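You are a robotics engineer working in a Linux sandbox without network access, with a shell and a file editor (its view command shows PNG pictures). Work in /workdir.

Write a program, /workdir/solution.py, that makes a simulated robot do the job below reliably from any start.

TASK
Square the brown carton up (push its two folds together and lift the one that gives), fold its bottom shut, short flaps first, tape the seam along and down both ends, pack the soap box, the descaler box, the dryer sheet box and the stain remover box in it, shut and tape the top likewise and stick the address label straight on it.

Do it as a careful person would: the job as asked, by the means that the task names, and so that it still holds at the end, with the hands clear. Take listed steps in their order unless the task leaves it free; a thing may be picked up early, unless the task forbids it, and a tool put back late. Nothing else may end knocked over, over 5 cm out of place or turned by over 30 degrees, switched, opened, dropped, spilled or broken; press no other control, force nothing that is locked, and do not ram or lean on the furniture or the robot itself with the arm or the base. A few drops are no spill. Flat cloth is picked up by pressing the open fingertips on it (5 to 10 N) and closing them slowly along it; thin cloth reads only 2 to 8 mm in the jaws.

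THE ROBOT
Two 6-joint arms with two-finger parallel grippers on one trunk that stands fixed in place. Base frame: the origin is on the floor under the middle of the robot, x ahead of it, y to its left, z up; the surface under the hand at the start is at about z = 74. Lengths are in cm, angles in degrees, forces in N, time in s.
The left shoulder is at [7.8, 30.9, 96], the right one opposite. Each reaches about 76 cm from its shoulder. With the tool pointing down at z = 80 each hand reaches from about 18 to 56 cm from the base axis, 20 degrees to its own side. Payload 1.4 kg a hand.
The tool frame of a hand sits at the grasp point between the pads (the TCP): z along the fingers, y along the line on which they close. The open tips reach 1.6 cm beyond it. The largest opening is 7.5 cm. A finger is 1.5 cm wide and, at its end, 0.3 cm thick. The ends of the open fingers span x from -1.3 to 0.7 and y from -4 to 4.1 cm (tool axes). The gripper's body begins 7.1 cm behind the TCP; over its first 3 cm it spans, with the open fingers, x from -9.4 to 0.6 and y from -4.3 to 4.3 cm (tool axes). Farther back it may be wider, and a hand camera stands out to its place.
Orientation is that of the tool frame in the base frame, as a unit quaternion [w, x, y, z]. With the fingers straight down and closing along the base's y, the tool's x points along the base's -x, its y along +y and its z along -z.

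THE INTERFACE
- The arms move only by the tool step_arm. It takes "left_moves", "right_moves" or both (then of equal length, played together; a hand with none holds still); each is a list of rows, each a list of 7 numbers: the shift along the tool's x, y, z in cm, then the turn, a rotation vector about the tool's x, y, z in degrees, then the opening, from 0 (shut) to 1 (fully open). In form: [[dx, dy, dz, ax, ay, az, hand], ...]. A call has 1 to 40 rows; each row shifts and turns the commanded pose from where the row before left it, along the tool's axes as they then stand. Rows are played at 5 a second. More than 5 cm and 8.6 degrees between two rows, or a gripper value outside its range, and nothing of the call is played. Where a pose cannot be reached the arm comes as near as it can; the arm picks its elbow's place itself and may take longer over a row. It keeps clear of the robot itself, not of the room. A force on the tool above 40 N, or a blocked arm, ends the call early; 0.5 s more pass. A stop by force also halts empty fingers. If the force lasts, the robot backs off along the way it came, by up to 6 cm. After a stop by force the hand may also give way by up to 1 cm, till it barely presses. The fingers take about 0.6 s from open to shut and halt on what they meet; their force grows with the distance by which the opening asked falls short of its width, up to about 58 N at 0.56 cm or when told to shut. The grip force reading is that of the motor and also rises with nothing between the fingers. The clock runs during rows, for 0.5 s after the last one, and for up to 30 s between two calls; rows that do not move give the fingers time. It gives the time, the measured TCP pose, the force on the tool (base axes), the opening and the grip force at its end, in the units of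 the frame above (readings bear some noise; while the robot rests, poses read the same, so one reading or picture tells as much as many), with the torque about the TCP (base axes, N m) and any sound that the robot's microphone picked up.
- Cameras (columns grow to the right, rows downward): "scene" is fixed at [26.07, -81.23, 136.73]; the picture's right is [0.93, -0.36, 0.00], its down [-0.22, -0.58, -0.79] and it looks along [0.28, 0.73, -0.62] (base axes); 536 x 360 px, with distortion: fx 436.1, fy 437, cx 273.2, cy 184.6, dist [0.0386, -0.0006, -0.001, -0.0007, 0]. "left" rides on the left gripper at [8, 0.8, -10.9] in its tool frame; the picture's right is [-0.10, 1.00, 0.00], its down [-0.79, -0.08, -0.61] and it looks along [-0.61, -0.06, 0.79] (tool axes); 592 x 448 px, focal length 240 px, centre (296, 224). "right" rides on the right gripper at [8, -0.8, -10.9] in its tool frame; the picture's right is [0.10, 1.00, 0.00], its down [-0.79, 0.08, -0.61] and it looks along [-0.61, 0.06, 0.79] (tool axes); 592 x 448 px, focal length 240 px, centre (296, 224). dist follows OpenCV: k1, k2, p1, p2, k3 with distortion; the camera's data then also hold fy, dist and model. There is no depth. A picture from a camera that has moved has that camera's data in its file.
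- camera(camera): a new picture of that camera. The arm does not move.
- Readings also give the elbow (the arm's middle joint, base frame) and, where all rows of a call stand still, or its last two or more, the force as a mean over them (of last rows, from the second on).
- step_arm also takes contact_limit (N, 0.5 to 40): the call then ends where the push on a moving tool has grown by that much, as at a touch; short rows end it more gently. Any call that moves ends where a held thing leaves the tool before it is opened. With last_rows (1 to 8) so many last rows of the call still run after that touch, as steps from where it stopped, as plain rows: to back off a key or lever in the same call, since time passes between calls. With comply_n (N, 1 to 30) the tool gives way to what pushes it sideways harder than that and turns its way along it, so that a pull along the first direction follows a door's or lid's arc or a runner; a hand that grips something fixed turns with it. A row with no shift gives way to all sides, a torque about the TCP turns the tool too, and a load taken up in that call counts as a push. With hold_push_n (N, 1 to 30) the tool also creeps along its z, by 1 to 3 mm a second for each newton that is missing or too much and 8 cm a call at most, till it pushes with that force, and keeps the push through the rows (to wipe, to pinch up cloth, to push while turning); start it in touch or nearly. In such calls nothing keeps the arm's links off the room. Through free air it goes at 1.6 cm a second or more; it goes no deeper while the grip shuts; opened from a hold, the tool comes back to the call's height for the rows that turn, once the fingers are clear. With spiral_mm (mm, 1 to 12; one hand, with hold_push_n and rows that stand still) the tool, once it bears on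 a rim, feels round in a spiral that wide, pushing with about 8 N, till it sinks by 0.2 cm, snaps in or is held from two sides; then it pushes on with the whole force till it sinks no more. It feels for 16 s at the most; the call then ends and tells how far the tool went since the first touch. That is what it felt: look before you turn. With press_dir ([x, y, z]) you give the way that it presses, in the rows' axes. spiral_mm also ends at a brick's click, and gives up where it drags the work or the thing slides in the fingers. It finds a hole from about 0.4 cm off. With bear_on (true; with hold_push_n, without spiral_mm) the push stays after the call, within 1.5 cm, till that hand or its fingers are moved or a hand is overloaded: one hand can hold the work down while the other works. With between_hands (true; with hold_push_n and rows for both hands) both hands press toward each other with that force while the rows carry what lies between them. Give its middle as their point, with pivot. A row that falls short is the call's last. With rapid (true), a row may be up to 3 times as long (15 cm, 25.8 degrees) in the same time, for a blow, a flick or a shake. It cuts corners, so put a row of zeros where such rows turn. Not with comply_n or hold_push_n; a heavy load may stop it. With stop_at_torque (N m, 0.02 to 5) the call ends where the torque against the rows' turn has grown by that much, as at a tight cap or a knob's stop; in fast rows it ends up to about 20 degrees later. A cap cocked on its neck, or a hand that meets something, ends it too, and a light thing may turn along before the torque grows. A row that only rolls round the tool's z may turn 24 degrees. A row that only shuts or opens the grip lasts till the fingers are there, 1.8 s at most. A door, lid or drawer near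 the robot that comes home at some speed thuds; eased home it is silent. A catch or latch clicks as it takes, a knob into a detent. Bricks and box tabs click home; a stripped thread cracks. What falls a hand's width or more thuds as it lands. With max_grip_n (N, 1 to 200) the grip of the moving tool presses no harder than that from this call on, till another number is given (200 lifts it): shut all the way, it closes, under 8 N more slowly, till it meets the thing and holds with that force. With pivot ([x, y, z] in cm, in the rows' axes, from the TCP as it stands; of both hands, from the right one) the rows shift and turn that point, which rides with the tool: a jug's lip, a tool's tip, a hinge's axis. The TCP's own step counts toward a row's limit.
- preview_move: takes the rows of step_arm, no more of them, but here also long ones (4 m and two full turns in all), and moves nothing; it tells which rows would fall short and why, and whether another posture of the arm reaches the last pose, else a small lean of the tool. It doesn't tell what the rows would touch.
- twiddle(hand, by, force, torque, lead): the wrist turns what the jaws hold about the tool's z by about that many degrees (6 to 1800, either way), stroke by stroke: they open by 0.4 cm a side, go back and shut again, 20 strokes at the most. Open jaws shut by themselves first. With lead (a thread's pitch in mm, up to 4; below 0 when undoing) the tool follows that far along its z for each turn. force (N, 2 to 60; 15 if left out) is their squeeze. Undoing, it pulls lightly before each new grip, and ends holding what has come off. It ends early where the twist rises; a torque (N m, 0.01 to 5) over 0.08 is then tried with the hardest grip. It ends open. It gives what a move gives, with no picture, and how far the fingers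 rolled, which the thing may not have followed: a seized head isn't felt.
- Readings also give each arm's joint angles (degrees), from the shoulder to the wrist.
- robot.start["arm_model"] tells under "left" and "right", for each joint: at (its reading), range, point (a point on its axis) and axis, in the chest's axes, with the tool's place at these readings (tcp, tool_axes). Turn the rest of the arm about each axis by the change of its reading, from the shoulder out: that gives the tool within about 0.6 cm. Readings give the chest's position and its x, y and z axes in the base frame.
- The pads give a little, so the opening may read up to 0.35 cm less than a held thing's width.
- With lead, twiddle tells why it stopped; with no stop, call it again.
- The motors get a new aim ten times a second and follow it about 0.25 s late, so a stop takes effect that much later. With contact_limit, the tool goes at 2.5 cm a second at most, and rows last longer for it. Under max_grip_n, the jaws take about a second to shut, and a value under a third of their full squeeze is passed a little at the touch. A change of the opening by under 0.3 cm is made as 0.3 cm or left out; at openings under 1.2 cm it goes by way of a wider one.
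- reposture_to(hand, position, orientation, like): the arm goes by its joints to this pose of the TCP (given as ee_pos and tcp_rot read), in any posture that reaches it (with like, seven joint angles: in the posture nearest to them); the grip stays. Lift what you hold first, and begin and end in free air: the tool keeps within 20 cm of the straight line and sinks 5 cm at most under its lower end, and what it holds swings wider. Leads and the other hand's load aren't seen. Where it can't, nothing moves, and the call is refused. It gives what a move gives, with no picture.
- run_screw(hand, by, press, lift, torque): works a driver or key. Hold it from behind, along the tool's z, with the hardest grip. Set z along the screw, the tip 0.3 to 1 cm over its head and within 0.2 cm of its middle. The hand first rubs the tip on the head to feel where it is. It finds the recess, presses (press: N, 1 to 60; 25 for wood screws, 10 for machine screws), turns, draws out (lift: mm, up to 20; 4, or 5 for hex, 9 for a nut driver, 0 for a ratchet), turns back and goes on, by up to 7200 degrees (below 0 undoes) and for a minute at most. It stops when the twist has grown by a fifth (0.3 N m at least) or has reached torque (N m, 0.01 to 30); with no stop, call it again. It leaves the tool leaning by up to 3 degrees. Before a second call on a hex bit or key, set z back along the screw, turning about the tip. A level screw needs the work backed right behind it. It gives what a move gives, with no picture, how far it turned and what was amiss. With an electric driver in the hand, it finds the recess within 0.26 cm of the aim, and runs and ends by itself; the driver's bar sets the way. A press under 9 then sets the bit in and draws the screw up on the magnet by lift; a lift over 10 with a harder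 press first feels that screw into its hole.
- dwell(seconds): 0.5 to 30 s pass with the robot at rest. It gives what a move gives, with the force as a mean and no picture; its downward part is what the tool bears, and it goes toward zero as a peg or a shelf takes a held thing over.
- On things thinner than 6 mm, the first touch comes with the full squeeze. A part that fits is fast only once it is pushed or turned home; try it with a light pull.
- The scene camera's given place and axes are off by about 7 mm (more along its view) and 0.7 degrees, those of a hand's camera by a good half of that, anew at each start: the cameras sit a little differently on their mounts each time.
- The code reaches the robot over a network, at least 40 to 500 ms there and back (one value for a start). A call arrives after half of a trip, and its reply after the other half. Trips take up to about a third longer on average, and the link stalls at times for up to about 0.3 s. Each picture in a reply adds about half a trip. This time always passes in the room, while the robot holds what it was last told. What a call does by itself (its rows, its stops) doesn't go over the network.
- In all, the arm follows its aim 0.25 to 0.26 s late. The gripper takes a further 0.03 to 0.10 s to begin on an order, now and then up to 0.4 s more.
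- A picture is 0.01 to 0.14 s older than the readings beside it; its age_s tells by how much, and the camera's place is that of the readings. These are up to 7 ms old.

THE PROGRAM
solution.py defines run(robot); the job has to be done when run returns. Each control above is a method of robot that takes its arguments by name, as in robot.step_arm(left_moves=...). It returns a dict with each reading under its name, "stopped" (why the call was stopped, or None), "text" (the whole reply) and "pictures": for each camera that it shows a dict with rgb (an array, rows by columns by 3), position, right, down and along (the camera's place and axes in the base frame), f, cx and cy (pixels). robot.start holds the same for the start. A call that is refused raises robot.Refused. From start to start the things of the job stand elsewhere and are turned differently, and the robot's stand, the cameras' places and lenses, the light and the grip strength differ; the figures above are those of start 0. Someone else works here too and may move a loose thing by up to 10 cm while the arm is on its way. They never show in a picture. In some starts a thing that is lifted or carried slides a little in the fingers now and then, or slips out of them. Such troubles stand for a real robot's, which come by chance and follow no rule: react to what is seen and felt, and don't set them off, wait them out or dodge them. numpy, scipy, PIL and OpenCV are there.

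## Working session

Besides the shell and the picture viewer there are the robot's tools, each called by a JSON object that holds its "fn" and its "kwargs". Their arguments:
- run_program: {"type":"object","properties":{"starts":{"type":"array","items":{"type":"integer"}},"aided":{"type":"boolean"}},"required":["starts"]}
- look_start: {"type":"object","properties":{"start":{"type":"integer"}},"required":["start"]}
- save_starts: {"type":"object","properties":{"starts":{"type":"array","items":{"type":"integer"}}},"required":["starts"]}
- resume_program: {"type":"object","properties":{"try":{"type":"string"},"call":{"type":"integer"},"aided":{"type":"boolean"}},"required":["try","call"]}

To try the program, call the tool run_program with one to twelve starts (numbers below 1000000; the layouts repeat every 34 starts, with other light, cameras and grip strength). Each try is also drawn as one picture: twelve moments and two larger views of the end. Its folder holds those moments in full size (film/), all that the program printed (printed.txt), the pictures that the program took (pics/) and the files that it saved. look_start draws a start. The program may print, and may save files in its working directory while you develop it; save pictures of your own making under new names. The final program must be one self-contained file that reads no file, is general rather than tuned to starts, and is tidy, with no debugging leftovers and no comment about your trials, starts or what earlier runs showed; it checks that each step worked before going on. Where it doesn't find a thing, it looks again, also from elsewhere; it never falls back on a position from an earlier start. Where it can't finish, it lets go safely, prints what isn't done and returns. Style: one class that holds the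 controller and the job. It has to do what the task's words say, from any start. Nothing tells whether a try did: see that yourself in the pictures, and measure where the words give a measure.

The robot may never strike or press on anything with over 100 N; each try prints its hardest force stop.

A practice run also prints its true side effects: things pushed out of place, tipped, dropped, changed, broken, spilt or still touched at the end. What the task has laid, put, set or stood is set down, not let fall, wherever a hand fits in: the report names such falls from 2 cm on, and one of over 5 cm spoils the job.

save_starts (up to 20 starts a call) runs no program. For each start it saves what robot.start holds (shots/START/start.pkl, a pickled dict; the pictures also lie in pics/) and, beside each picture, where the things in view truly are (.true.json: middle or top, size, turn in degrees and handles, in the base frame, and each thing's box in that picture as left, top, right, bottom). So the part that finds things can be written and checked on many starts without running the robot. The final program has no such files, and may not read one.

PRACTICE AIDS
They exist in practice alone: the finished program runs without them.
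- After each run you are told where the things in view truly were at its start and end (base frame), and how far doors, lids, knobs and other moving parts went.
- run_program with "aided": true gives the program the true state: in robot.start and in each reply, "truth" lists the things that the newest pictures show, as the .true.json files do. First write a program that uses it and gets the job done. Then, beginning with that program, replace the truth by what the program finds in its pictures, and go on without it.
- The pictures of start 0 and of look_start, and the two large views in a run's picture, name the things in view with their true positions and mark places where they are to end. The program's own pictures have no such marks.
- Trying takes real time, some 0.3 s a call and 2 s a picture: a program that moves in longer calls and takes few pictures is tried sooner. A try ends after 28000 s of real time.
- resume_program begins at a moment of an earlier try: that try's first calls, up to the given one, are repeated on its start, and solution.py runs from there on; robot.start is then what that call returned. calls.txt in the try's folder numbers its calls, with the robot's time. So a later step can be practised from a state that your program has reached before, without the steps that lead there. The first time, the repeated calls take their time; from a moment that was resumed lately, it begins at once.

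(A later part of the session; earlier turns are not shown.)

```bash
cd /workdir && cat src/c_control.py
```

```text
class Lost(RuntimeError):
    """What a hand held has left it."""


class Packer:
    def __init__(self, robot):
        self.robot = robot
        self.reading = robot.start
        self.errors = SimpleNamespace(mean=np.zeros(30), spread=np.diag(ERRORS**2))
        self.command = {hand: (*self.read_pose(hand), 1.0) for hand in OTHER}
        self.load = {hand: EMPTY for hand in OTHER}  # balls round what a hand holds
        self.obstacles = {}
        self.skew = FLAT_SKEW
        self.heard = ''
        self.sizes = dict(BOXES)  # length, width and height as the boxes lie
        self.misses = Counter()  # failed grasps, by box or by grip on the gun
        self.filled = dict.fromkeys(QUARTERS, 0)
        self.casts = {}
        self.gun_moved = False
        self.random = np.random.default_rng(0)
        for hand in OTHER:  # the offsets turn the tool much more than they shift it
            links = np.zeros((3, 30))
            links[:, OFFSETS[hand]] = jacobian(hand, inverse(hand, vec(40, MOUNT[hand][1] / 2, 86), down())[0])[3:]
            self.learn(links, np.full(3, 0.5), ZERO)

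    # ------------------------------------------------------------------ moving

    def learn(self, links, play, value, doubt=0):
        """Take in that links @ errors, but for some play, has this value."""
        mean, spread = self.errors.mean, self.errors.spread
        expected = links @ spread @ links.T + np.diag(play**2)
        gain = spread @ links.T @ np.linalg.inv(expected)
        self.errors = SimpleNamespace(mean=mean + gain @ (value - links @ mean),
                                      spread=spread + gain @ (doubt - expected) @ gain.T + 0.0003 * np.diag(ERRORS**2))

    def correct(self, hand, tcp, axes, sign=1):
        """The true pose that goes with a read one or, with sign -1, the other way round."""
        q = inverse(hand, tcp, axes)[0]
        (p0, p1), (r0, r1), _ = forward(hand, [q, q + sign * self.errors.mean[OFFSETS[hand]]])
        return tcp + p1 - p0, r1 @ r0.T @ axes

    def read_pose(self, hand, reading=None):
        reading = reading or self.reading
        w, x, y, z = reading[hand + '_tcp_rot']
        return vec(*reading[hand + '_ee_pos']), Rotation.from_quat([x, y, z, w]).as_matrix()

    def pose(self, hand):
        return self.correct(hand, *self.read_pose(hand))

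    def aim(self, hand, point=TIP):
        """Where the point is told to be, with the tool's axes and opening."""
        tcp, axes = self.correct(hand, *self.command[hand][:2])
        return tcp + axes @ point, axes, self.command[hand][2]

    def tip(self, hand, point=TIP):
        tcp, axes = self.pose(hand)
        return tcp + axes @ point

    def gap(self, hand):
        return self.reading[hand + '_finger_gap']

    def force(self, hand):
        return vec(*self.reading[hand + '_force'])

    def play(self, paths, **options):
        """Play lists of (tcp, axes, opening), one entry a row. False if the robot was stopped."""
        first = 0
        while first < len(next(iter(paths.values()))):
            poses = {hand: list(accumulate(path[first:first + 40], one_row, initial=self.command[hand])) for hand, path in paths.items()}
            rows = {hand + '_moves': [np.r_[a[1].T @ (b[0] - a[0]), turn_between(a[1], b[1]), np.clip(b[2], 0, 1)].tolist()
                                      for a, b in zip(way, way[1:])] for hand, way in poses.items()}
            try:
                before, self.reading = self.reading, self.robot.step_arm(**rows, **options)
            except self.robot.Refused as refusal:
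                raise RuntimeError(f'a move was refused: {refusal}')
            self.heard += self.reading.get('heard') or ''
            ended = re.search(r'(?:stopped in|as far as the arm can:) row (\d+)', self.reading['text'])
            played = int(ended[1]) if ended else 40
            first += played
            for hand, way in poses.items():
                self.command[hand] = way[min(played, len(way) - 1)]
            if stop := self.reading['stopped']:
                self.renew_aims({hand: self.reading if hand in paths else before for hand in OTHER}, [hand for hand in OTHER if hand not in paths])
                for hand in OTHER:
                    if len(self.load[hand]) and f'({hand} hand): the held thing left' in stop:
                        self.load[hand] = EMPTY
                        raise Lost(f'the {hand} hand lost what it held')
                return False
            self.renew_aims({hand: self.reading for hand in paths if f'{hand} hand out of reach' in self.reading['text']})
        return True

    def renew_aims(self, readings, still=()):
        """A stop or a row that fell short has changed the aims. Fix them where the hands stood; a hand that held still then bears on as before."""
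        aims = {hand: self.aim(hand) for hand in still}
        for hand, reading in readings.items():
            self.command[hand] = (*self.read_pose(hand, reading), self.command[hand][2])
            with suppress(self.robot.Refused):
                self.reading = self.robot.reposture_to(hand=hand, position=reading[hand + '_ee_pos'], orientation=reading[hand + '_tcp_rot'],
                                                       like=reading[hand + '_joint angles'])
        for hand, aim in aims.items():
            if norm(aim[0] - self.aim(hand)[0]) > 1.2:
                self.move(**{hand: aim}, step=1)

    def move(self, left=None, right=None, step=3, turn=7, wait=0, point=TIP, **options):
        """Straight moves through waypoints (place of the point, axes, opening); None keeps a part."""
        ways = {hand: way if isinstance(way, list) else [way]
                for hand, way in ((LEFT, left), (RIGHT, right)) if way is not None}
        paths, wanted = {hand: [] for hand in ways}, {hand: self.aim(hand, point) for hand in ways}
        for index in range(max(map(len, ways.values()))):
            legs = {}
            for hand, way in ways.items():
                p, axes, opening = wanted[hand] = [old if new is None else new for new, old in
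                                                   zip((*way[min(index, len(way) - 1)], None, None), wanted[hand])]
                p0, r0, g0 = (paths[hand] or [self.command[hand]])[-1]
                p1, r1 = self.correct(hand, p - axes @ point, axes, -1)
                legs[hand] = p0 + r0 @ point, p1 + r1 @ point - p0 - r0 @ point, r0, turn_between(r0, r1), g0, opening - g0
            count = max(max(norm(shift) / step, norm(rotvec) / turn, (norm(shift) + np.radians(norm(rotvec)) * norm(point)) / 4.9, 1)
                        for _, shift, _, rotvec, _, _ in legs.values())
            for hand, (p, shift, axes, rotvec, opening, widening) in legs.items():
                for t in np.linspace(0, 1, int(np.ceil(count - 1e-6)) + 1)[1:]:
                    turned = axes @ spin(rotvec * t)
                    paths[hand].append((*within_reach(hand, p + shift * t - turned @ point, turned), opening + widening * t))
        return self.play({hand: path + path[-1:] * wait for hand, path in paths.items()}, **options)

    def reach(self, hand, *way, step=1.5, free=1, within=np.inf):
        """Go through the waypoints, making good at each what the friction of the joints leaves. False if held back."""
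        lag = ZERO
        for p, *rest in way:
            for attempt in range(3):
                self.move(**{hand: (p + lag, *rest)}, step=step, turn=4.5 * step, wait=1)
                error = (p - self.tip(hand)) * free
                if norm(error) < 0.5:
                    break
                lag = np.clip(lag + 0.8 * error, -3, 3)
            if norm(error) > within:
                return False
        return True

    def grip(self, hand, opening, **options):
        return self.move(**{hand: (None, None, opening)}, wait=2, **options)

    def feel_table(self, hand):
        """Learn the hand's height from a fingertip that is pressed on the table."""
        tcp, axes = self.read_pose(hand)
        corner = min((vec(x, side * (self.gap(hand) / 2 + 0.3), TIP[2]) for x in (-1, 0.6) for side in (-1, 1)), key=lambda c: axes[2] @ c)
        links = np.zeros((1, 30))
        links[0, OFFSETS[hand]] = jacobian(hand, inverse(hand, tcp, axes)[0], corner)[5]
        height = self.tip(hand, corner)[2]
        self.trace(f'table {hand} {height - TABLE:.2f} lag {height - self.aim(hand, corner)[0][2]:.2f}')
        if height - self.aim(hand, corner)[0][2] > 0.6 and abs(height - TABLE) < 1.2:
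            self.learn(links, vec(0.12), vec(TABLE - tcp[2] - axes[2] @ corner))

    def balls(self, hand, joints, opening):
        """Centres and radii of balls that cover the arm, the hand and its load."""
        fingers = FINGER_BALLS + vec(0, 3.75 * opening, 0, 0)
        tool = np.vstack([fingers, fingers * vec(1, -1, 1, 1), HAND_BALLS, self.load[hand]])
        tcp, axes, links = forward(hand, joints)
        centres = tcp[..., None, :] + tool[:, :3] @ np.swapaxes(axes, -1, -2)
        return np.concatenate([centres, links], -2), np.r_[tool[:, 3], LINK_RADII]

    def posture(self, hand, p, axes, point=TIP):
        """The joint angles that bring the point to p, and how far the motors then are from their limits."""
        q, margin = inverse(hand, p - axes @ point, axes)
        read = q - self.errors.mean[OFFSETS[hand]]
        return q, margin + min((read - LOWEST).min(), (HIGHEST - read).min()) - min((q - LOWEST).min(), (HIGHEST - q).min())

    def joints(self, hand):
        return inverse(hand, *self.command[hand][:2])[0] + self.errors.mean[OFFSETS[hand]]

    def clearance(self, hand, joints, opening, ignore=()):
        """Distance of the arm in these postures from everything known."""
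        centres, radii = self.balls(hand, joints, opening)
        room = np.full(centres.shape[:-1], 20.0)
        if 'arm' not in ignore:
            other, other_radii = self.balls(OTHER[hand], self.joints(OTHER[hand]), self.command[OTHER[hand]][2])
            flat = centres.reshape(-1, 3)
            squares = (flat**2).sum(1)[:, None] + (other**2).sum(1) - 2 * flat @ other.T
            room = (np.sqrt(np.maximum(squares, 0)) - other_radii).min(1).reshape(room.shape) - 1.5
        if 'table' not in ignore:
            room = np.minimum(room, centres[..., 2] - TABLE)
        room = np.minimum(room, box_distance(centres, *TRUNK, *[box for name, box in self.obstacles.items() if name not in ignore]))
        return (room - radii).min(-1)

    def route(self, hand, goal, opening):
        """Joint corners of a short way to the goal posture that keeps clear of things, or None."""
        start = self.joints(hand)
        weight = vec(1, 1, 1, 0.5, 0.4, 0.25)
        allowed = min(1.5, self.clearance(hand, np.array([start, goal]), opening).min() - 0.4)

        def rate(vias):
            ends = np.broadcast_to([start, goal], (len(vias), 2, 6))
            corners = np.concatenate([ends[:, :1], vias, ends[:, 1:]], 1)
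            legs = np.diff(corners, axis=1)
            lengths = norm(legs * weight)
            samples = corners[:, :-1, None] + legs[:, :, None] * np.linspace(0, 1, 13)[1:, None]
            room = self.clearance(hand, samples.reshape(-1, 6), opening).reshape(samples.shape[:3])
            nearness = (np.maximum(3.5 - room, 0).mean(2) * lengths).sum(1)
            cost, worst = lengths.sum(1) + 3 * nearness, room.min((1, 2))
            if len(self.load[hand]):  # what is held is carried low
                tcp, axes, _ = forward(hand, samples[:, :, 1::2].reshape(len(vias), -1, 6))
                middle = tcp + axes @ self.load[hand][:, :3].mean(0)
                cost += ((middle[:, 1:, 2] - TABLE) * (norm(np.diff(middle, axis=1)) + np.repeat(lengths, 6, 1)[:, 1:] / 20)).sum(1) / 4
            return cost + 300 * np.maximum(allowed - worst, 0), worst

        best = start + (goal - start) * vec(0.25, 0.5, 0.75)[:, None]
        (cost,), (worst,) = rate(best[None])
        for attempt in range(24):
            if (worst > 3 and not len(self.load[hand])) or (attempt >= 8 and worst >= allowed):
                break
            spread = (20, 14, 10, 7, 5, 12, 4, 3)[attempt % 8] / weight
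            noise = self.random.normal(size=(50, 3, 6)) * 0.5 + self.random.normal(size=(50, 1, 6)) * 0.7
            vias = np.clip(best + noise * spread * self.random.random((50, 3, 1)), LOWEST + 7, HIGHEST - 7)
            costs, worsts = rate(vias)
            i = costs.argmin()
            if costs[i] < cost:
                best, cost, worst = vias[i], costs[i], worsts[i]
        return np.vstack([start, best, goal]) if worst >= allowed else None

    def travel(self, hand, p, axes, opening=None, point=TIP, speed=1.0):
        """Go through free air to a pose, round whatever is in the way."""
        opening = self.command[hand][2] if opening is None else opening
        goal, margin = self.posture(hand, p, axes, point)
        for attempt in range(3):
            corners = self.route(hand, goal, max(opening, self.command[hand][2])) if margin > -3 else None
            if corners is None:
                raise RuntimeError(f'the {hand} arm has no clear way to {np.round(p)}')
            if self.follow(hand, corners, opening, speed / (1 + attempt)):
                return
            self.move(**{hand: (self.tip(hand) + 5 * Z, None)}, step=1.5)
        raise RuntimeError(f'the {hand} arm was stopped on its way')

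    def follow(self, hand, corners, opening, speed):
        fine = np.vstack([corners[0]] + [np.linspace(a, b, 40)[1:] for a, b in zip(corners, corners[1:])])
        tcp, r, _ = forward(hand, fine)
        turned = np.degrees(Rotation.from_matrix(np.swapaxes(r[:-1], 1, 2) @ r[1:]).magnitude())
        rows = np.r_[0, np.cumsum(np.maximum(norm(np.diff(tcp, axis=0)) / 4.2, turned / 7.8) / speed + 1e-6)]
        picks = np.linspace(0, rows[-1], int(rows[-1]) + 2)[1:]
        tcp, r, _ = forward(hand, np.column_stack([np.interp(picks, rows, joint) for joint in fine.T]))
        return self.move(**{hand: [(*pose, opening) for pose in zip(tcp, r)]}, step=4.9, turn=8.5, point=ZERO)
```

```bash
cd /workdir && ls runs/092_start369/ && cat runs/092_start369/printed.txt | cut -c1-260 | head -90; cat dev/sum.sh
```

```text
calls.txt
clear_space.pkl
film
film.png
log.pkl
log.txt
pics
printed.txt
shots.pkl
solution.py
square_up.pkl
start.pkl
survey.pkl
FAILED square_up the folds did not give
#!/bin/bash
# dev/sum.sh RUN : stage starts, troubles and stops of every start of a run
for d in /workdir/runs/$1_start*; do echo "--- ${d##*/}"; python3 - $d <<'Q'
import sys,re
n=0;o=[]
for l in open(sys.argv[1]+'/log.txt'):
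    l=re.sub(r' +',' ',l.strip())
    if l.startswith('#'):
        n=int(l.split()[0][1:])
        m=re.search(r"'stopped': '(.*?)[:(]? *(\(the read|$)",l)
        if m: o.append(f"\n  #{n} {l.split()[1][:40]} STOP {l.split('stopped in')[-1][:70]}\n")
    elif l.startswith('=='): o.append(f'{l[3:]}@{n}')
    elif re.match(r'FAILED|TROUBLE|tape \[|lies',l): o.append(f'\n  #{n} {l[:110]}\n')
print(re.sub(r'\n \n','\n',' '.join(o)))
Q
done
```

```bash
cd /workdir && cat runs/092_start369/log.txt | sed 's/  */ /g' | cut -c1-330 | sed -n 1,75p
```

```text
CKPT survey call 0
== survey
#1 travel:618/look_round:702/survey:767 R[ 30.1 -45. 102.9] e0.2 F2 g7.50 C[ 50.1 -17.8 74.6] y118 uz0 w-0 sk88 
#2 travel:618/look_round:702/survey:767 L[ 30. 2.9 102.8] e0.2 F3 g7.50 C[ 50.1 -17.8 74.6] y118 uz0 w0 sk88 
#6 travel:618/look_round:702/survey:767 L[ 32.3 24. 103.1] e0.1 F2 g7.50 C[ 50.1 -17.8 74.6] y118 uz-0 w0 sk88 
#7 travel:618/look_round:702/survey:767 R[ 32.5 -17.7 103.2] e0.3 F1 g7.50 C[ 50.1 -17.8 74.6] y118 uz0 w0 sk88 
 cart[-0. 0.1 -0.6] gun[0.2 0.4 0.4] labe[-0.4 0. 0.2] soap[-0.5 0.1 -0.3] desc[-0.3 0. -1.6] drye[-0.5 -0.1 0.4] stai[-0.2 0.3 0.8] edge 30 back 75 left 41
 spot [ 42. -21.] gun [ 58.8 -46.6 9.4] flat [ 50.1 -17.7 74.6] 118 offsets [ 1.5 -0.4 0.6 -0.8 2. -4.2 -0.5 0.1 -0.3 -0.4 -1. -3.4]
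CKPT clear_space call 10
== clear_space
#11 travel:618/park:2027/fetch:1950/clear_space:1945 R[ 22.2 -55. 99.1] e0.3 F2 g7.50 
#12 travel:618/take_box:1850/move_box:1879/fetch:1952/clear_spac L[35.3 6.9 86.4] e0.4 F1 g6.99 C[ 50.1 -17.8 74.7] y118 uz-0 w-0 sk88 
 saw descaler box moved [ 0.5 -0.1 1.4] err [ 0.2 -0.1 -0.2] q0.78
#15 travel:618/take_box:1852/move_box:1879/fetch:1952/clear_spac L[35.7 6.5 83.4] e0.3 F1 g6.99 C[ 50.1 -17.8 74.7] y118 uz-0 w-0 sk88 
#16 reach:521/take_box:1853/move_box:1879/fetch:1952/clear_space L[35.7 6.5 79.7] e0.4 F1 g6.99 C[ 50.1 -17.8 74.7] y118 uz-0 w-0 sk88 
#17 reach:521/take_box:1853/move_box:1879/fetch:1952/clear_space L[35.8 6.4 76.6] e0.4 F1 g6.99 C[ 50.1 -17.8 74.7] y118 uz-0 w-0 sk88 
#18 grip:531/take_box:1854/move_box:1879/fetch:1952/clear_space: L[35.7 6.5 76.4] e0.2 F1 g4.68 C[ 50.1 -17.8 74.7] y118 uz-0 w-0 sk88 
#19 take_box:1855/move_box:1879/fetch:1952/clear_space:1945 L[35.5 6.8 82.7] e0.6 F3 g4.68 C[ 50.1 -17.8 74.7] y118 uz-0 w-0 sk88 
#20 travel:618/set_down:1895/move_box:1891/fetch:1952/clear_spac L[50.3 19. 83.2] e0.4 F4 g4.68 C[ 50.1 -17.8 74.7] y118 uz-0 w0 sk88 
#21 reach:521/set_down:1896/move_box:1891/fetch:1952/clear_space L[50.4 18.9 76.4] e0.1 F0 g4.68 C[ 50.1 -17.8 74.7] y118 uz-0 w0 sk88 
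#22 let_go:1875/set_down:1897/move_box:1891/fetch:1952/clear_spa L[50.5 18.9 76.4] e0.2 F1 g6.79 C[ 50.1 -17.8 74.7] y118 uz-0 w0 sk88 
#23 set_down:1898/move_box:1891/fetch:1952/clear_space:1945 L[50.3 18.9 85. ] e0.6 F3 g6.79 C[ 50.1 -17.8 74.7] y118 uz-0 w0 sk88 
 moved desc l [35.3 7.1] -> [50. 19.] 166 c0.6
#24 travel:618/take_box:1850/move_box:1879/fetch:1952/clear_spac L[48.2 7.1 85.8] e0.3 F6 g7.18 C[ 50.1 -17.8 74.7] y118 uz-0 w-0 sk88 
 saw soap box moved [ 0.6 -0.1 -0.1] err [ 0.1 -0. -0.4] q0.89
#27 travel:618/take_box:1852/move_box:1879/fetch:1952/clear_spac L[48.8 6.8 83. ] e0.4 F5 g7.18 C[ 50.1 -17.8 74.7] y118 uz-0 w-0 sk88 
#28 reach:521/take_box:1853/move_box:1879/fetch:1952/clear_space L[48.9 6.7 79.2] e0.4 F1 g7.18 C[ 50.1 -17.8 74.7] y118 uz-0 w-0 sk88 
#29 reach:521/take_box:1853/move_box:1879/fetch:1952/clear_space L[48.9 6.7 76.1] e0.5 F1 g7.18 C[ 50.1 -17.8 74.7] y118 uz-0 w-0 sk88 
#30 grip:531/take_box:1854/move_box:1879/fetch:1952/clear_space: L[48.8 6.8 75.7] e0.1 F2 g4.98 C[ 50.1 -17.8 74.7] y118 uz-0 w-0 sk88 
#31 take_box:1855/move_box:1879/fetch:1952/clear_space:1945 L[48.4 7. 81.6] e1.1 F2 g4.98 C[ 50.1 -17.8 74.7] y118 uz-0 w-0 sk88 
#32 travel:618/set_down:1895/move_box:1891/fetch:1952/clear_spac L[53.4 28.1 82.7] e0.4 F4 g4.98 C[ 50.1 -17.9 74.7] y118 uz0 w-1 sk88 
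#33 reach:521/set_down:1896/move_box:1891/fetch:1952/clear_space L[53.4 27.9 76. ] e0.2 F1 g4.98 C[ 50.1 -17.9 74.7] y118 uz0 w-1 sk88 
#34 let_go:1875/set_down:1897/move_box:1891/fetch:1952/clear_spa L[53.4 28. 76. ] e0.2 F1 g6.98 C[ 50.1 -17.9 74.7] y118 uz0 w-1 sk88 
#35 set_down:1898/move_box:1891/fetch:1952/clear_space:1945 L[53.2 27.8 84.4] e0.5 F2 g6.98 C[ 50.1 -17.9 74.7] y118 uz0 w-1 sk88 
 moved soap l [47.7 6.9] -> [53. 28.] 101 c0.7
CKPT square_up call 35
== square_up
 chose plan_squaring open_tube right cost 4.1 base [3.2]
#36 travel:618/open_tube:1120/square_up:1044 R[ 59.6 -35.9 80. ] e0.4 F1 g1.44 C[ 50.1 -17.8 74.6] y118 uz-1 w0 sk88 
#37 travel:618/open_tube:1121/square_up:1044 L[41. -0.6 80.3] e0.3 F2 g0.00 C[ 50.1 -17.8 74.7] y118 uz-0 w-0 sk88 
 saw folds True [ 0.1 -0.3 0.1] q0.91 offsets [ 1.2 0. 0.3 -0.7 1.8 -4.2 -0.8 0.5 -0.6 -0.3 -1. -3.3]
#41 open_tube:1129/square_up:1044 L[40.8 -0.6 73.9] e3.6 F6 g0.00 R[ 60. -36. 75.1] e3.9 F7 g1.39 C[ 50.1 -17.8 74.6] y118 uz1 w-1 sk88 !!right margin 3 [-15.9 83.7 27.8 63.1 -34.5 -32.2] 
 table left -0.22 lag 2.55
 table right 0.26 lag 3.60
#42 open_tube:1132/square_up:1044 L[41.6 -2.2 74.3] e4.7 F12 g0.00 R[ 59.2 -34.3 74.4] e7.4 F9 g1.36 C[ 50.1 -17.6 74.6] y118 uz1 w0 sk88 
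 span 35.7
#43 open_tube:1142/square_up:1044 L[41.4 -2.2 74.3] e14.5 F7 g0.00 R[ 60. -35.1 74.5] e14.3 F3 g1.46 C[ 50.1 -17.7 74.6] y118 uz1 w0 sk88 {'stopped': 'stopped in row 13 (right hand): the arm was blocked; the commanded pose is now the measured one', 'stopped in row 13 (right hand)': 'the arm was blocked; the commanded pose is now
#44 reposture left moved 0.1 dt 0.8 
#45 reposture right moved 0.2 dt 0.9 
 span 36.7
#46 leave_folds:1165/open_tube:1145/square_up:1044 L[40.9 -1.3 81.8] e0.5 F0 g0.00 R[ 60.1 -35.7 81.7] e0.9 F1 g1.44 C[ 50.1 -17.7 74.6] y118 uz1 w-1 sk88 !!right margin 2 [-15.2 72.1 26.6 70.1 -36.6 -31.4] 
#47 travel:618/look_round:702/find:735/find_flat_carton:743/squa R[ 30.4 -44.9 103.1] e0.4 F0 g7.50 C[ 50.1 -17.7 74.7] y118 uz-0 w0 sk88 
#48 travel:618/look_round:702/find:735/find_flat_carton:743/squa L[ 30.1 3. 102.6] e0.4 F2 g7.47 C[ 50.1 -17.7 74.6] y118 uz0 w0 sk88 
#52 travel:618/look_round:702/find:735/find_flat_carton:743/squa L[ 32.6 24.1 103. ] e0.3 F2 g7.47 C[ 50.1 -17.7 74.6] y118 uz-0 w0 sk88 
#53 travel:618/look_round:702/find:735/find_flat_carton:743/squa R[ 32.4 -18.1 103. ] e0.2 F2 g7.50 C[ 50.1 -17.7 74.6] y118 uz0 w0 sk88 
 chose plan_squaring open_tube right cost 4.7 base [4.7]
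#57 travel:618/open_tube:1120/square_up:1044 R[ 60.1 -35.8 80. ] e0.3 F5 g1.04 C[ 50.1 -17.7 74.6] y118 uz-0 w1 sk88 
#58 travel:618/open_tube:1121/square_up:1044 L[41.2 -0.8 80.1] e0.2 F1 g2.27 C[ 50.1 -17.7 74.7] y118 uz0 w1 sk88 
 saw folds True [ 0.1 -0.3 -0.2] q0.89 offsets [ 1.1 -0.2 0.4 -0.6 1.8 -4.2 -0.8 0.7 -0.5 -0.6 -1. -3.3]
#62 open_tube:1129/square_up:1044 L[40.8 -0.6 74.1] e3.7 F8 g0.00 R[ 59.4 -36.1 74.2] e3.0 F8 g1.01 C[ 50.1 -17.7 74.6] y118 uz1 w-1 sk88 
 table left -0.07 lag 2.70
 table right -0.50 lag 2.79
#63 open_tube:1132/square_up:1044 L[41.9 -2.4 74.5] e4.4 F11 g0.00 R[ 58.9 -34.5 74.5] e8.1 F11 g0.96 C[ 50.2 -17.7 74.6] y118 uz1 w-1 sk88 
 span 35.6
#64 open_tube:1142/square_up:1044 L[41.6 -2.2 74.3] e14.5 F2 g0.00 R[ 59.8 -35.4 74.6] e14.4 F5 g1.05 C[ 50.4 -17.9 74.6] y119 uz1 w-1 sk88 {'stopped': 'stopped in row 13 (right hand): the arm was blocked; the commanded pose is now the measured one', 'stopped in row 13 (right hand)': 'the arm was blocked; the commanded pose is n
#65 reposture left moved 0.1 dt 0.9 
#66 reposture right moved 0.1 dt 0.8 
 span 37.2
#67 leave_folds:1165/open_tube:1145/square_up:1044 L[41. -1.3 81.8] e0.6 F1 g0.00 R[ 60.1 -36.2 82. ] e0.7 F7 g1.04 C[ 50.3 -17.9 74.6] y119 uz1 w-1 sk88 
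#68 travel:618/look_round:702/find:735/find_flat_carton:743/squa R[ 30.2 -44.8 103.1] e0.3 F3 g7.50 C[ 50.4 -17.9 74.7] y119 uz0 w0 sk88 
#69 travel:618/look_round:702/find:735/find_flat_carton:743/squa L[ 30. 2.9 102.6] e0.4 F2 g7.47 C[ 50.4 -17.9 74.6] y119 uz0 w0 sk88 
#73 travel:618/look_round:702/find:735/find_flat_carton:743/squa L[ 32.4 24. 103.1] e0.1 F2 g7.47 C[ 50.3 -17.8 74.6] y119 uz-0 w0 sk88 
#74 travel:618/look_round:702/find:735/find_flat_carton:743/squa R[ 32.4 -17.9 103. ] e0.1 F0 g7.50 C[ 50.4 -17.9 74.6] y119 uz0 w0 sk88 
 chose plan_squaring open_tube right cost 4.9 base [4.7]
#78 travel:618/open_tube:1120/square_up:1044 R[ 60.5 -36.4 80.1] e0.5 F5 g1.89 C[ 50.4 -17.9 74.6] y119 uz-0 w1 sk88 
```

View /workdir/runs/092_start369/film.png

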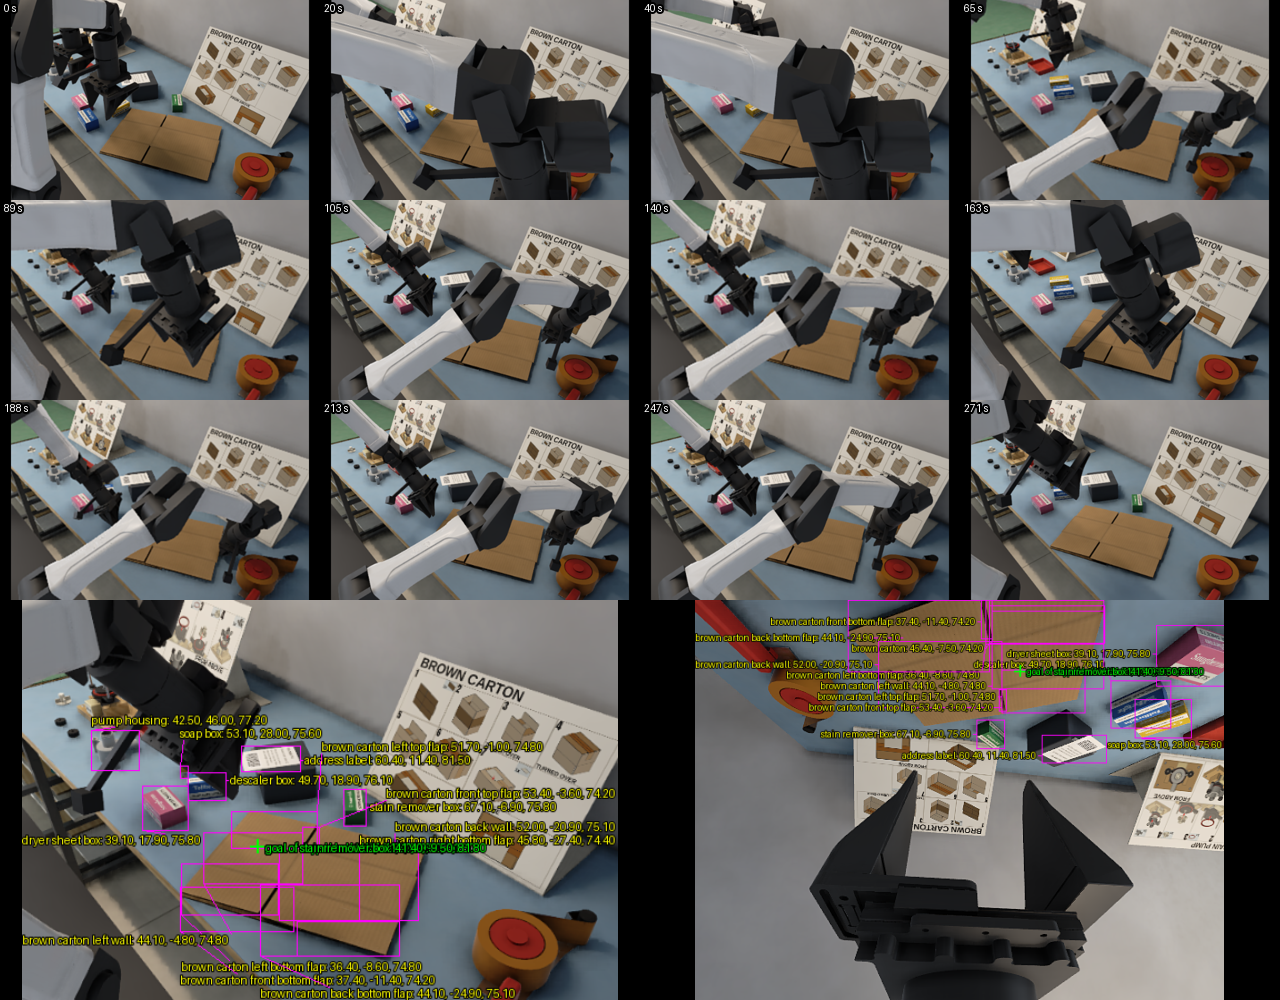

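```bash
cd /workdir && sed -n 1,158p src/a_base.py; cat src/b_things.py
```

```text
"""Set up a flat carton, tape its bottom, pack four boxes, tape its top and label it.

Lengths are in cm, angles in degrees and forces in N, all in the base frame.
"""
import heapq
import re
from collections import Counter
from contextlib import suppress
from itertools import accumulate, product, takewhile
from types import SimpleNamespace

import cv2
import numpy as np
from scipy.linalg import block_diag
from scipy.spatial.transform import Rotation

X, Y, Z = np.eye(3)
ZERO, EMPTY = np.zeros(3), np.zeros((0, 4))
LEFT, RIGHT = 'left', 'right'
OTHER = {LEFT: RIGHT, RIGHT: LEFT}
TABLE = 74.0


def vec(*values):
    return np.array(values, float)


def norm(v):
    return np.linalg.norm(v, axis=-1)


def sin(deg):
    return np.sin(np.radians(deg))


def cos(deg):
    return np.cos(np.radians(deg))


def heading(v):
    return np.degrees(np.arctan2(v[1], v[0]))


def wrap(deg, period=360):
    return (deg + period / 2) % period - period / 2


def spin(rotvec):
    return cv2.Rodrigues(np.radians(np.asarray(rotvec, float)))[0]


def rot(axis, deg):
    return spin(axis * deg)


def turn_between(a, b):
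    """Rotation vector from a to b, in the axes of a."""
    return np.degrees(Rotation.from_matrix(a.T @ b).as_rotvec())


def down(yaw=0, tilt=0, roll=0):
    """Tool pointing down, tilted towards the heading yaw; without roll the camera is behind."""
    return rot(Z, yaw) @ rot(Y, 180 - tilt) @ rot(Z, roll)


# The arms. Joints: yaw, shoulder, elbow, wrist pitch, wrist swing, roll.
MOUNT = {LEFT: vec(6, 30, 96), RIGHT: vec(6, -30, 96)}
UPPER_ARM, FOREARM, ELBOW_OFFSET, WRIST, STRETCH = 26.4, 24.5, 6.0, 7.4, 51.3
FLANGE = vec(4.4, 0, 16.62)
LOWEST, HIGHEST = vec(-148, -88, 25, -88, -88, -118), vec(148, 118, 175, 88, 88, 118)
STIFFNESS = vec(80, 80, 80, 10, 10, 10) * 100  # N cm per radian
MOST_LAG = (32, 15)  # turn and shift behind its aim at which an arm is not yet taken for blocked
TIP = vec(-0.3, 0, 1.6)
FINGER_BALLS = vec((-0.3, 0.2, 0.7, 1), (-0.9, 0.5, -1.5, 1.5), (-1.8, 0.9, -4, 2.3))
HAND_BALLS = vec((-2, 2.2, -8.3, 2.7), (-2, -2.2, -8.3, 2.7), (-7, 2.2, -8.3, 2.7), (-7, -2.2, -8.3, 2.7),
                 (-4.4, 0, -12.5, 3.5), (-4.4, 0, -16.6, 4), (1, 0, -11.6, 1.6), (4.5, 0, -11.6, 1.6),
                 (8.6, 0, -11.7, 2.4))
LINK_RADII = vec(4, 3.2, 4, 3.3, 3.3, 3.5, 4.5, 4, 4)
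# What is learnt from pictures and touches: the offsets of the joints and of the cameras' mounts.
OFFSETS = {LEFT: slice(0, 6), RIGHT: slice(6, 12)}
MOUNTS = {'scene': slice(12, 18), LEFT: slice(18, 24), RIGHT: slice(24, 30)}
ERRORS = vec(*(1.2, 2, 2.5, 2.5, 2.5, 1.5) * 2, *(0.5,) * 5, 0.9, *(0.3, 0.3, 0.3, 0.2, 0.2, 0.4) * 2)
TRUNK = [(vec(0, 0, 88.3), np.eye(3), vec(15.3, 40, 1.2))] + [(p - 3 * Z, np.eye(3), vec(5, 5, 4.5)) for p in MOUNT.values()]


def forward(hand, joints):
    """TCP position, tool axes and points along the links, for one posture or many."""
    q = np.moveaxis(np.asarray(joints, float), -1, 0)
    s, c = sin(q), cos(q)
    outward = np.stack([c[0], s[0], 0 * s[0]], -1)

    def ray(angle):
        return sin(angle)[..., None] * outward + cos(angle)[..., None] * Z

    forearm, pitch = ray(q[1] + q[2]), q[1] + q[2] + q[3]
    shoulder = MOUNT[hand] + 2 * outward
    elbow = shoulder + UPPER_ARM * ray(q[1])
    wrist = elbow + FOREARM * forearm + ELBOW_OFFSET * ray(q[1] + q[2] - 90)
    ahead, under, side = ray(pitch), ray(pitch + 90), np.stack([-s[0], c[0], 0 * s[0]], -1)
    swung = c[4, ..., None] * side + s[4, ..., None] * ahead
    axes = np.stack([c[5, ..., None] * under + s[5, ..., None] * swung, c[5, ..., None] * swung - s[5, ..., None] * under,
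                     c[4, ..., None] * ahead - s[4, ..., None] * side], -1)
    links = ([wrist + 3.7 * ahead, wrist + WRIST * ahead - 5.3 * under] + [wrist - d * forearm for d in (0, 7, 14, 21)]
             + [shoulder + t * (elbow - shoulder) for t in (1, 0.7, 0.4)])
    return wrist + WRIST * ahead + axes @ FLANGE, axes, np.stack(links, -2)


def inverse(hand, tcp, axes, farthest=np.inf):
    """Joint angles for a TCP pose, and how far they stay inside their limits."""
    w = tcp - axes @ FLANGE - MOUNT[hand]
    yaw = heading(w)
    m = rot(Z, -yaw) @ axes
    pitch = (heading((m[2, 2], m[0, 2])) + 90) % 360 - 90
    out, up = np.hypot(w[0], w[1]) - 2 - WRIST * sin(pitch), w[2] - WRIST * cos(pitch)
    span, lower = min(np.hypot(out, up), farthest), np.hypot(FOREARM, ELBOW_OFFSET)
    bend = np.degrees(np.arccos(np.clip((span**2 - UPPER_ARM**2 - lower**2) / (2 * UPPER_ARM * lower), -1, 1)))
    shoulder = heading((up, out)) - heading((UPPER_ARM + lower * cos(bend), lower * sin(bend)))
    elbow = bend + heading((FOREARM, ELBOW_OFFSET))
    q = vec(yaw, shoulder, elbow, pitch - shoulder - elbow,
            -np.degrees(np.arcsin(np.clip(m[1, 2], -1, 1))), heading((m[1, 1], m[1, 0])))
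    return q, min((q - LOWEST).min(), (HIGHEST - q).min()) - 5 * max(0, span - UPPER_ARM - lower)


def within_reach(hand, tcp, axes):
    """The pose itself or, where joints would be at their ends, the one that the arm takes instead."""
    return forward(hand, np.clip(inverse(hand, tcp, axes, STRETCH)[0], LOWEST + 1, HIGHEST - 1))[:2]


def one_row(start, goal):
    """As much of the way between two poses (tcp, axes, opening) as one row may go."""
    shift, turn = goal[0] - start[0], turn_between(start[1], goal[1])
    part = 1 / max(1, norm(shift) / 4.98, norm(turn) / 8.58)
    return start[0] + part * shift, start[1] @ spin(part * turn), goal[2]


def jacobian(hand, joints, point=ZERO):
    """Turn of the tool and shift of a point on it, for a degree of each joint."""
    tcp, r, _ = forward(hand, np.vstack([joints, joints + 0.01 * np.eye(6)]))
    at = tcp + r @ point
    return np.vstack([Rotation.from_matrix(r[1:] @ r[0].T).as_rotvec(degrees=True).T, (at[1:] - at[0]).T]) / 0.01


def pushing(hand, p, axes, force, moment=ZERO, point=TIP, max_lag=30):
    """Aim at which the soft arm, with its point held at p, exerts this force and moment (N cm)."""
    q = inverse(hand, p - axes @ point, axes)[0]
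    rates = jacobian(hand, q, point)
    lag = np.degrees(np.r_[moment, np.degrees(force)] @ rates / STIFFNESS)
    excess = max(1, np.abs(lag).max() / max_lag, norm(rates[:3] @ lag) / MOST_LAG[0], norm(rates[3:] @ lag) / MOST_LAG[1])
    tcp, r, _ = forward(hand, q + lag / excess)
    return tcp + r @ point, r


def box_distance(points, *boxes):
    """Distance of each point from the nearest of the boxes (centre, axes, half size)."""
    centres, axes, halves = map(np.array, zip(*boxes))
    d = np.abs(np.swapaxes(axes, 1, 2) @ (points.reshape(-1, 3).T - centres[..., None])) - halves[..., None]
    return (np.sqrt((np.maximum(d, 0)**2).sum(1)) + np.minimum(d.max(1), 0)).min(0).reshape(points.shape[:-1])


# The carton: u along its long side, v along its short side, w along the tube.
HALF_LONG, HALF_SHORT, HALF_HIGH, FLAP, CARD = 10.65, 7.6, 5.05, 7.4, 0.35
CREASES = (10.5, 7.5)  # u and v of the upright creases, on the walls' inner faces
SHORT_HINGE, LID = 4.7, 0.6  # short flaps' hinges above the middle; shut flaps' top above those hinges
FLAT_SKEW = 88
OPEN, TENT, SHUT = (0, 0, 0, 0), (86, 86, 36, 44), (90, 90, 90, 90)  # flap angles: left, right, far, near
FOLD_YAW, TAPE_YAW = 90, 128
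HOLD = 6.5  # u at which the left hand holds the long flaps shut

BOXES = {'soap box': vec(8.2, 5.0, 3.2), 'descaler box': vec(8.0, 4.8, 4.2),
         'dryer sheet box': vec(8.5, 5.2, 3.6), 'stain remover box': vec(7.5, 4.0, 3.6)}

# The tape gun, from a point on its handle: x towards the head, z up while it lies.
ROLLER, ROLL, GUN_MASS_CENTRE = vec(23.5, -3.3, 0), vec(13.2, 2.55, 0), vec(12, 1, 0)
GUN_WEIGHT, GUN_HEIGHT, TAPE_WIDTH = 4.5, 2.9, 4.8
WALL_GIVE = 0.4  # how far wall and pads give under the roller
HANDLE, HUB = (vec(1.25, 0, 0), vec(7.2, 1.1, 1.4)), (2.45, 3.75)
GUN_PARTS = {'handle': HANDLE, 'roll': (ROLL, vec(5.2, 5.2, 2.9)), 'roller': (vec(21, -1.5, 0), vec(4, 3.2, 2.9))}
GUN_BALLS = vec((-5, 0, 0, 2), (-1, 0, 0, 2), (6, 0, 0, 2), (*ROLL, 5.8), (19, -1, 0, 3), (*ROLLER, 2.7))
# Grips on its handle: the first is the one for taping, the others serve to slide it about.
GUN_GRIPS = [(vec(5.5, 0, -2), down(0, 20, 180)), (vec(3.5, 0, -2), down(0, 35)), (vec(1.5, 0, -2), down(0, 8)),
             (vec(-1, 0, -1.6), down(0, 48)), (vec(1.5, 0, -2), down(180, 22))]
GUN_STEP = vec(3.5, 3.5, 20)

LABEL = vec(11.4, 7.6, 0.1)
LABEL_HEIGHT, LABEL_SIDE = 7.5, 2.9
FEEDER = (vec(2.6, 0, -3.75), vec(5.9, 6, 3.75))  # from the label's middle, x away from its free end


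def working_gun(yaw, lean):
    """Axes of the gun standing on its roller, its handle leaning towards the heading yaw."""
    return rot(Z, yaw) @ rot(Y, lean) @ np.column_stack([-Z, -X, Y])


PARKED = {LEFT: (vec(25, 48, 98), down(35, 10)), RIGHT: (vec(22, -55, 99), down(-55, 15))}
BOX_GRIP, FLOOR = 22, 0.8
QUARTERS = [(1, -1), (1, 1), (-1, -1), (-1, 1)]  # of the carton's floor, by the signs of u and v
GRID = vec(*[[(x, y, TABLE) for y in range(-72, 51)] for x in range(12, 91)])
FOOT = vec(*[(x, y, 0) for x in (-1, -0.5, 0, 0.5, 1) for y in (-1, 0, 1)])
```

```bash
cd /workdir && for d in runs/092_start* runs/08[5-9]_start* runs/09[01]_start*; do if [ -f $d/log.txt ]; then n=$(grep -c ' span ' $d/log.txt); if [ $n -gt 0 ]; then echo "$d: $(grep ' span ' $d/log.txt | awk '{printf "%s ", $2}') | $(grep -m1 'spot \[' $d/log.txt | sed 's/.*flat//; s/offsets.*//' | sed 's/  */ /g')"; fi; fi; done
```

```text
runs/092_start341: 35.7 34.7 34.4 34.1  |  [ 37.4 -32. 74.6] 75 
runs/092_start342: 35.4 34.4 34.3 33.8  |  [ 47.5 -10.9 74.6] 71 
runs/092_start345: 35.2 34.3 34.1 33.8  |  [ 43. -26.9 74.6] 94 
runs/092_start348: 34.7 33.8 33.7 34.2  |  [ 46.7 -15.5 74.6] 118 
runs/092_start350: 35.2 34.0 33.9 33.7  |  [ 39.8 -30. 74.6] 79 
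runs/092_start351: 35.6 34.6 34.4 34.0  |  [ 43.8 -25.7 74.6] 95 
runs/092_start353: 35.8 34.7 34.6 34.3  |  [ 46.7 -14.6 74.6] 89 
runs/092_start364: 35.8 34.9 34.7 34.1  |  [ 40. -10.8 74.6] 100 
runs/092_start366: 35.4 34.3 34.2 33.9  |  [ 42.4 -24. 74.6] 90 
runs/092_start367: 35.4 34.3 34.1 33.9  |  [ 49.5 -29.4 74.6] 123 
runs/092_start368: 35.4 34.4 34.2 33.7  |  [ 45.4 -18.6 74.6] 97 
runs/092_start369: 35.7 36.7 35.6 37.2 35.7 37.1 35.7 36.8 35.7 37.3 35.6 29.9  |  [ 50.1 -17.7 74.6] 118 
runs/086_start21: 35.4 34.4 34.3 34.0  |  [ 45.4 -22.8 74.6] 98 
runs/086_start25: 35.7 34.8 34.6 34.2  |  [ 36.1 -24. 74.6] 103 
runs/086_start27: 35.2 34.1 34.0 33.6  |  [ 49.2 -29.4 74.6] 122 
runs/086_start3: 35.0 33.9 33.8 33.5  |  [41.8 -9. 74.6] 90 
runs/086_start34: 35.2 34.1 33.9 33.6  |  [ 51.1 -27. 74.6] 91 
runs/086_start6: 34.9 33.9 33.8 33.2  |  [47.9 -9.3 74.6] 76 
runs/090_start1001: 35.4 34.6 34.4 33.9  |  [ 41.1 -24.2 74.6] 113 
```

```bash
cd /workdir && for d in runs/092_start*; do echo "$d"; grep -E '^#[0-9]+ +open_tube:1142' $d/log.txt | sed 's/  */ /g' | sed 's/open_tube:1142.square_up:1044//' | cut -c1-130 | head -4; done
```

```text
runs/092_start341
#56  L[ 40.4 -15.1 74.7] e11.4 F25 g0.00 R[ 31.8 -49.6 74.7] e12.5 F24 g1.27 C[ 38. -31.5 74.7] y76 uz1 w-0 sk87 
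#57  L[ 40.4 -15.1 74.7] e11.4 F26 g0.00 R[ 31.9 -49.2 77.4] e12.3 F25 g1.27 C[ 38. -31.3 76. ] y76 uz1 w-0 sk77 
#58  L[ 40.5 -14.7 74.5] e5.5 F15 g0.00 R[ 32.4 -47.7 82.2] e6.3 F15 g1.38 C[ 38.1 -30.3 78.5] y75 uz0 w0 sk57 
runs/092_start342
#44  L[51.8 5.8 74.6] e11.9 F26 g0.00 R[ 42. -28.1 74.7] e10.4 F25 g1.26 C[ 47.6 -10.8 74.7] y72 uz1 w0 sk88 
#45  L[51.8 5.8 74.6] e11.9 F25 g0.00 R[ 42.4 -28. 77. ] e10.1 F26 g1.28 C[ 47.8 -10.7 75.8] y73 uz1 w0 sk79 
#46  L[52.2 6.1 74.5] e6.3 F15 g0.00 R[ 43.2 -26.5 82.1] e5.2 F15 g1.39 C[48.3 -9.7 78.4] y73 uz1 w-0 sk57 
runs/092_start345
#31  L[ 41.4 -10. 74.6] e12.1 F25 g0.00 R[ 44.5 -45.1 74.7] e12.7 F23 g1.23 C[ 43.5 -27. 74.6] y94 uz1 w-0 sk88 
#32  L[ 41.4 -10. 74.6] e12.1 F25 g0.00 R[ 44.5 -44.8 77.2] e12.7 F20 g1.23 C[ 43.5 -26.8 75.8] y94 uz0 w-0 sk78 
#33  L[41.4 -9.7 74.3] e5.4 F13 g0.00 R[ 44.1 -43.3 81.9] e7.4 F15 g1.33 C[ 43.3 -25.9 78.2] y94 uz0 w-0 sk59 
runs/092_start348
#18  L[37.4 -2.3 75.2] e13.3 F24 g0.00 R[ 54.7 -32.4 74.7] e13.0 F21 g1.29 C[ 46.6 -15.8 74.6] y119 uz1 w0 sk88 
#19  L[37.4 -2.3 75.2] e13.3 F25 g0.00 R[ 54.7 -32.3 76.7] e13.3 F21 g1.29 C[ 46.6 -15.8 75.5] y119 uz-2 w1 sk88 
#20  L[37.3 -2. 75.1] e6.7 F19 g0.00 R[ 54.5 -31.9 81.5] e10.3 F16 g1.33 C[ 46.4 -15.5 78. ] y120 uz-10 w-0 sk88 
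runs/092_start350
#56  L[ 42.5 -13.1 74.7] e11.7 F24 g0.00 R[ 36.4 -47.4 74.6] e12.5 F25 g1.23 C[ 39.2 -29.9 74.7] y79 uz1 w-1 sk87 
#57  L[ 42.5 -13. 74.7] e11.7 F23 g0.00 R[ 36.4 -47.2 76.9] e12.4 F26 g1.23 C[ 39.1 -29.7 75.8] y79 uz1 w-1 sk79 
#58  L[ 42.7 -12.6 74.4] e5.6 F14 g0.00 R[ 36.4 -45.6 81.9] e6.3 F14 g1.35 C[ 39.2 -28.7 78.3] y78 uz1 w-1 sk58 
runs/092_start351
#43  L[42.3 -8.4 74.5] e13.4 F24 g0.00 R[ 45.6 -43.7 74.8] e12.6 F22 g1.27 C[ 44. -25.8 74.6] y94 uz1 w-0 sk88 
#44  L[42.3 -8.4 74.5] e13.4 F26 g0.00 R[ 45.4 -43.4 77.1] e12.6 F23 g1.27 C[ 43.9 -25.7 75.8] y93 uz1 w0 sk79 
#45  L[42.2 -8.1 74.3] e6.1 F13 g0.00 R[ 44.8 -41.9 82. ] e7.2 F15 g1.39 C[ 43.7 -24.8 78.3] y92 uz1 w0 sk58 
runs/092_start353
#44  L[43.3 2.2 74.5] e9.8 F24 g0.00 R[ 44.7 -33.4 74.7] e12.1 F23 g1.28 C[ 47.5 -14.3 74.6] y91 uz1 w-0 sk88 
#45  L[43.3 2.2 74.5] e9.8 F24 g0.00 R[ 44.5 -33.2 76.7] e12.0 F24 g1.29 C[ 47.4 -14.2 75.5] y91 uz1 w-0 sk81 
#46  L[43.7 2.5 74.3] e4.6 F13 g0.00 R[ 44.5 -31.8 82. ] e6.3 F16 g1.39 C[ 47.4 -13.4 78.2] y91 uz1 w-0 sk59 
runs/092_start364
#31  L[36.7 7.4 74.6] e9.6 F23 g0.00 R[ 41.8 -28. 74.2] e12.2 F23 g1.26 C[40.7 -9.9 74.7] y99 uz1 w-0 sk87 
#32  L[36.7 7.4 74.6] e9.6 F23 g0.00 R[ 41.5 -27.7 76.6] e11.8 F23 g1.26 C[40.6 -9.8 75.9] y98 uz1 w0 sk78 
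#33  L[36.6 7.7 74.5] e4.4 F14 g0.00 R[ 41.5 -26.2 81.6] e6.1 F14 g1.36 C[40.5 -8.8 78.4] y98 uz1 w-0 sk58 
runs/092_start366
#58  L[40.9 -6.7 74.7] e10.8 F25 g0.00 R[ 41.9 -41.9 74.7] e12.8 F25 g1.29 C[ 42.3 -23.9 74.7] y90 uz1 w0 sk87 
#59  L[40.9 -6.7 74.7] e10.8 F26 g0.00 R[ 41.9 -41.7 76.9] e12.8 F25 g1.29 C[ 42.3 -23.8 75.7] y90 uz1 w-0 sk79 
#60  L[40.9 -6.3 74.4] e5.0 F13 g0.00 R[ 41.5 -40.2 81.9] e6.6 F13 g1.41 C[ 42.1 -22.8 78.3] y89 uz0 w0 sk58 
runs/092_start367
#40  L[44.6 -9.1 74.5] e12.5 F25 g0.00 R[ 45.5 -44.2 74.8] e12.6 F24 g1.32 C[ 47.1 -26.8 74.6] y88 uz1 w-0 sk88 
#41  L[44.6 -9. 74.5] e12.5 F26 g0.00 R[ 45.4 -44. 77. ] e12.7 F24 g1.32 C[ 47. -26.6 75.7] y88 uz1 w-0 sk79 
#42  L[44.7 -8.6 74.3] e5.9 F13 g0.00 R[ 45.3 -42.5 81.8] e7.2 F14 g1.42 C[ 47. -25.8 78.2] y88 uz1 w0 sk59 
runs/092_start368
#18  L[43. -1.1 74.6] e12.1 F24 g0.00 R[ 47.1 -36.1 74.8] e12.7 F23 g1.29 C[ 45.3 -18.2 74.7] y96 uz1 w0 sk87 
#19  L[43. -1.1 74.6] e12.1 F25 g0.00 R[ 46.9 -35.8 77.1] e12.7 F24 g1.32 C[ 45.2 -18.1 75.8] y96 uz1 w0 sk79 
#20  L[43. -0.7 74.4] e5.7 F13 g0.00 R[ 46.5 -34.2 82.2] e6.8 F15 g1.40 C[ 45. -17. 78.4] y96 uz1 w0 sk57 
runs/092_start369
#43  L[41.4 -2.2 74.3] e14.5 F7 g0.00 R[ 60. -35.1 74.5] e14.3 F3 g1.46 C[ 50.1 -17.7 74.6] y118 uz1 w0 sk88 {'stopped': 'stopped 
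#64  L[41.6 -2.2 74.3] e14.5 F2 g0.00 R[ 59.8 -35.4 74.6] e14.4 F5 g1.05 C[ 50.4 -17.9 74.6] y119 uz1 w-1 sk88 {'stopped': 'stoppe
#85  L[41.8 -2.7 74.3] e14.5 F6 g0.00 R[ 60.6 -36. 74.9] e14.6 F2 g1.90 C[ 50.7 -18.3 74.6] y119 uz1 w0 sk88 {'stopped': 'stopped 
#106  L[42.1 -2.9 74.3] e14.4 F2 g0.00 R[ 60.2 -35.6 74.8] e14.2 F1 g0.55 C[ 50.8 -18.4 74.6] y119 uz1 w-1 sk88 {'stopped': 'stopp
```

```bash
cd /workdir && sed -n 40,50p runs/092_start369/calls.txt | cut -c1-300; cat dev/pk.py; ls dev
```

```text
40 69.9 s camera
41 73.2 s step_arm
42 77.9 s step_arm
43 81.6 s step_arm
44 82.4 s reposture_to
45 83.3 s reposture_to
46 85.3 s step_arm
47 89.1 s step_arm
48 91.2 s step_arm
49 91.3 s camera
50 91.5 s camera
"""condensed box handling log"""
import sys,re
on=False
for l in open(f'/workdir/runs/{sys.argv[1]}/log.txt'):
    l=re.sub(r' +',' ',l.strip())
    if l.startswith('=='): on=l[3:] in('pack','clear_space')
    if not on: continue
    if l.startswith('#'):
        n=l.split()[0]
        if re.search(r'^#\d+ grip:\d+/take_box',l) or 'stopped' in l: print(re.sub(r':\d+','',l.split(' C[')[0])[:110],'STOP '+l.split('stopped in')[-1][:50] if 'stopped' in l else '')
    elif not l.startswith(('saw carton','CKPT')): print('    ',l[:120])
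__pycache__
build.py
calib.py
chroma.py
chroma2.py
ctl.py
ctl0.py
dry.py
ed.py
ev.py
exp_flaps.py
exp_tape1.py
exp_tape2.py
exp_tape3.py
fast.py
final.py
fitcol.py
flipkin.py
hand.py
harness.py
job.py
kin.py
layouts.py
mock.py
mockf.py
mockgun.py
mont.py
nudge.py
out.sh
pic.py
pk.py
replay.py
rollerlog.py
shots.py
stub.sh
sum.sh
tapekin.py
upic.py
viz.py
vt.py
world.pkl
```

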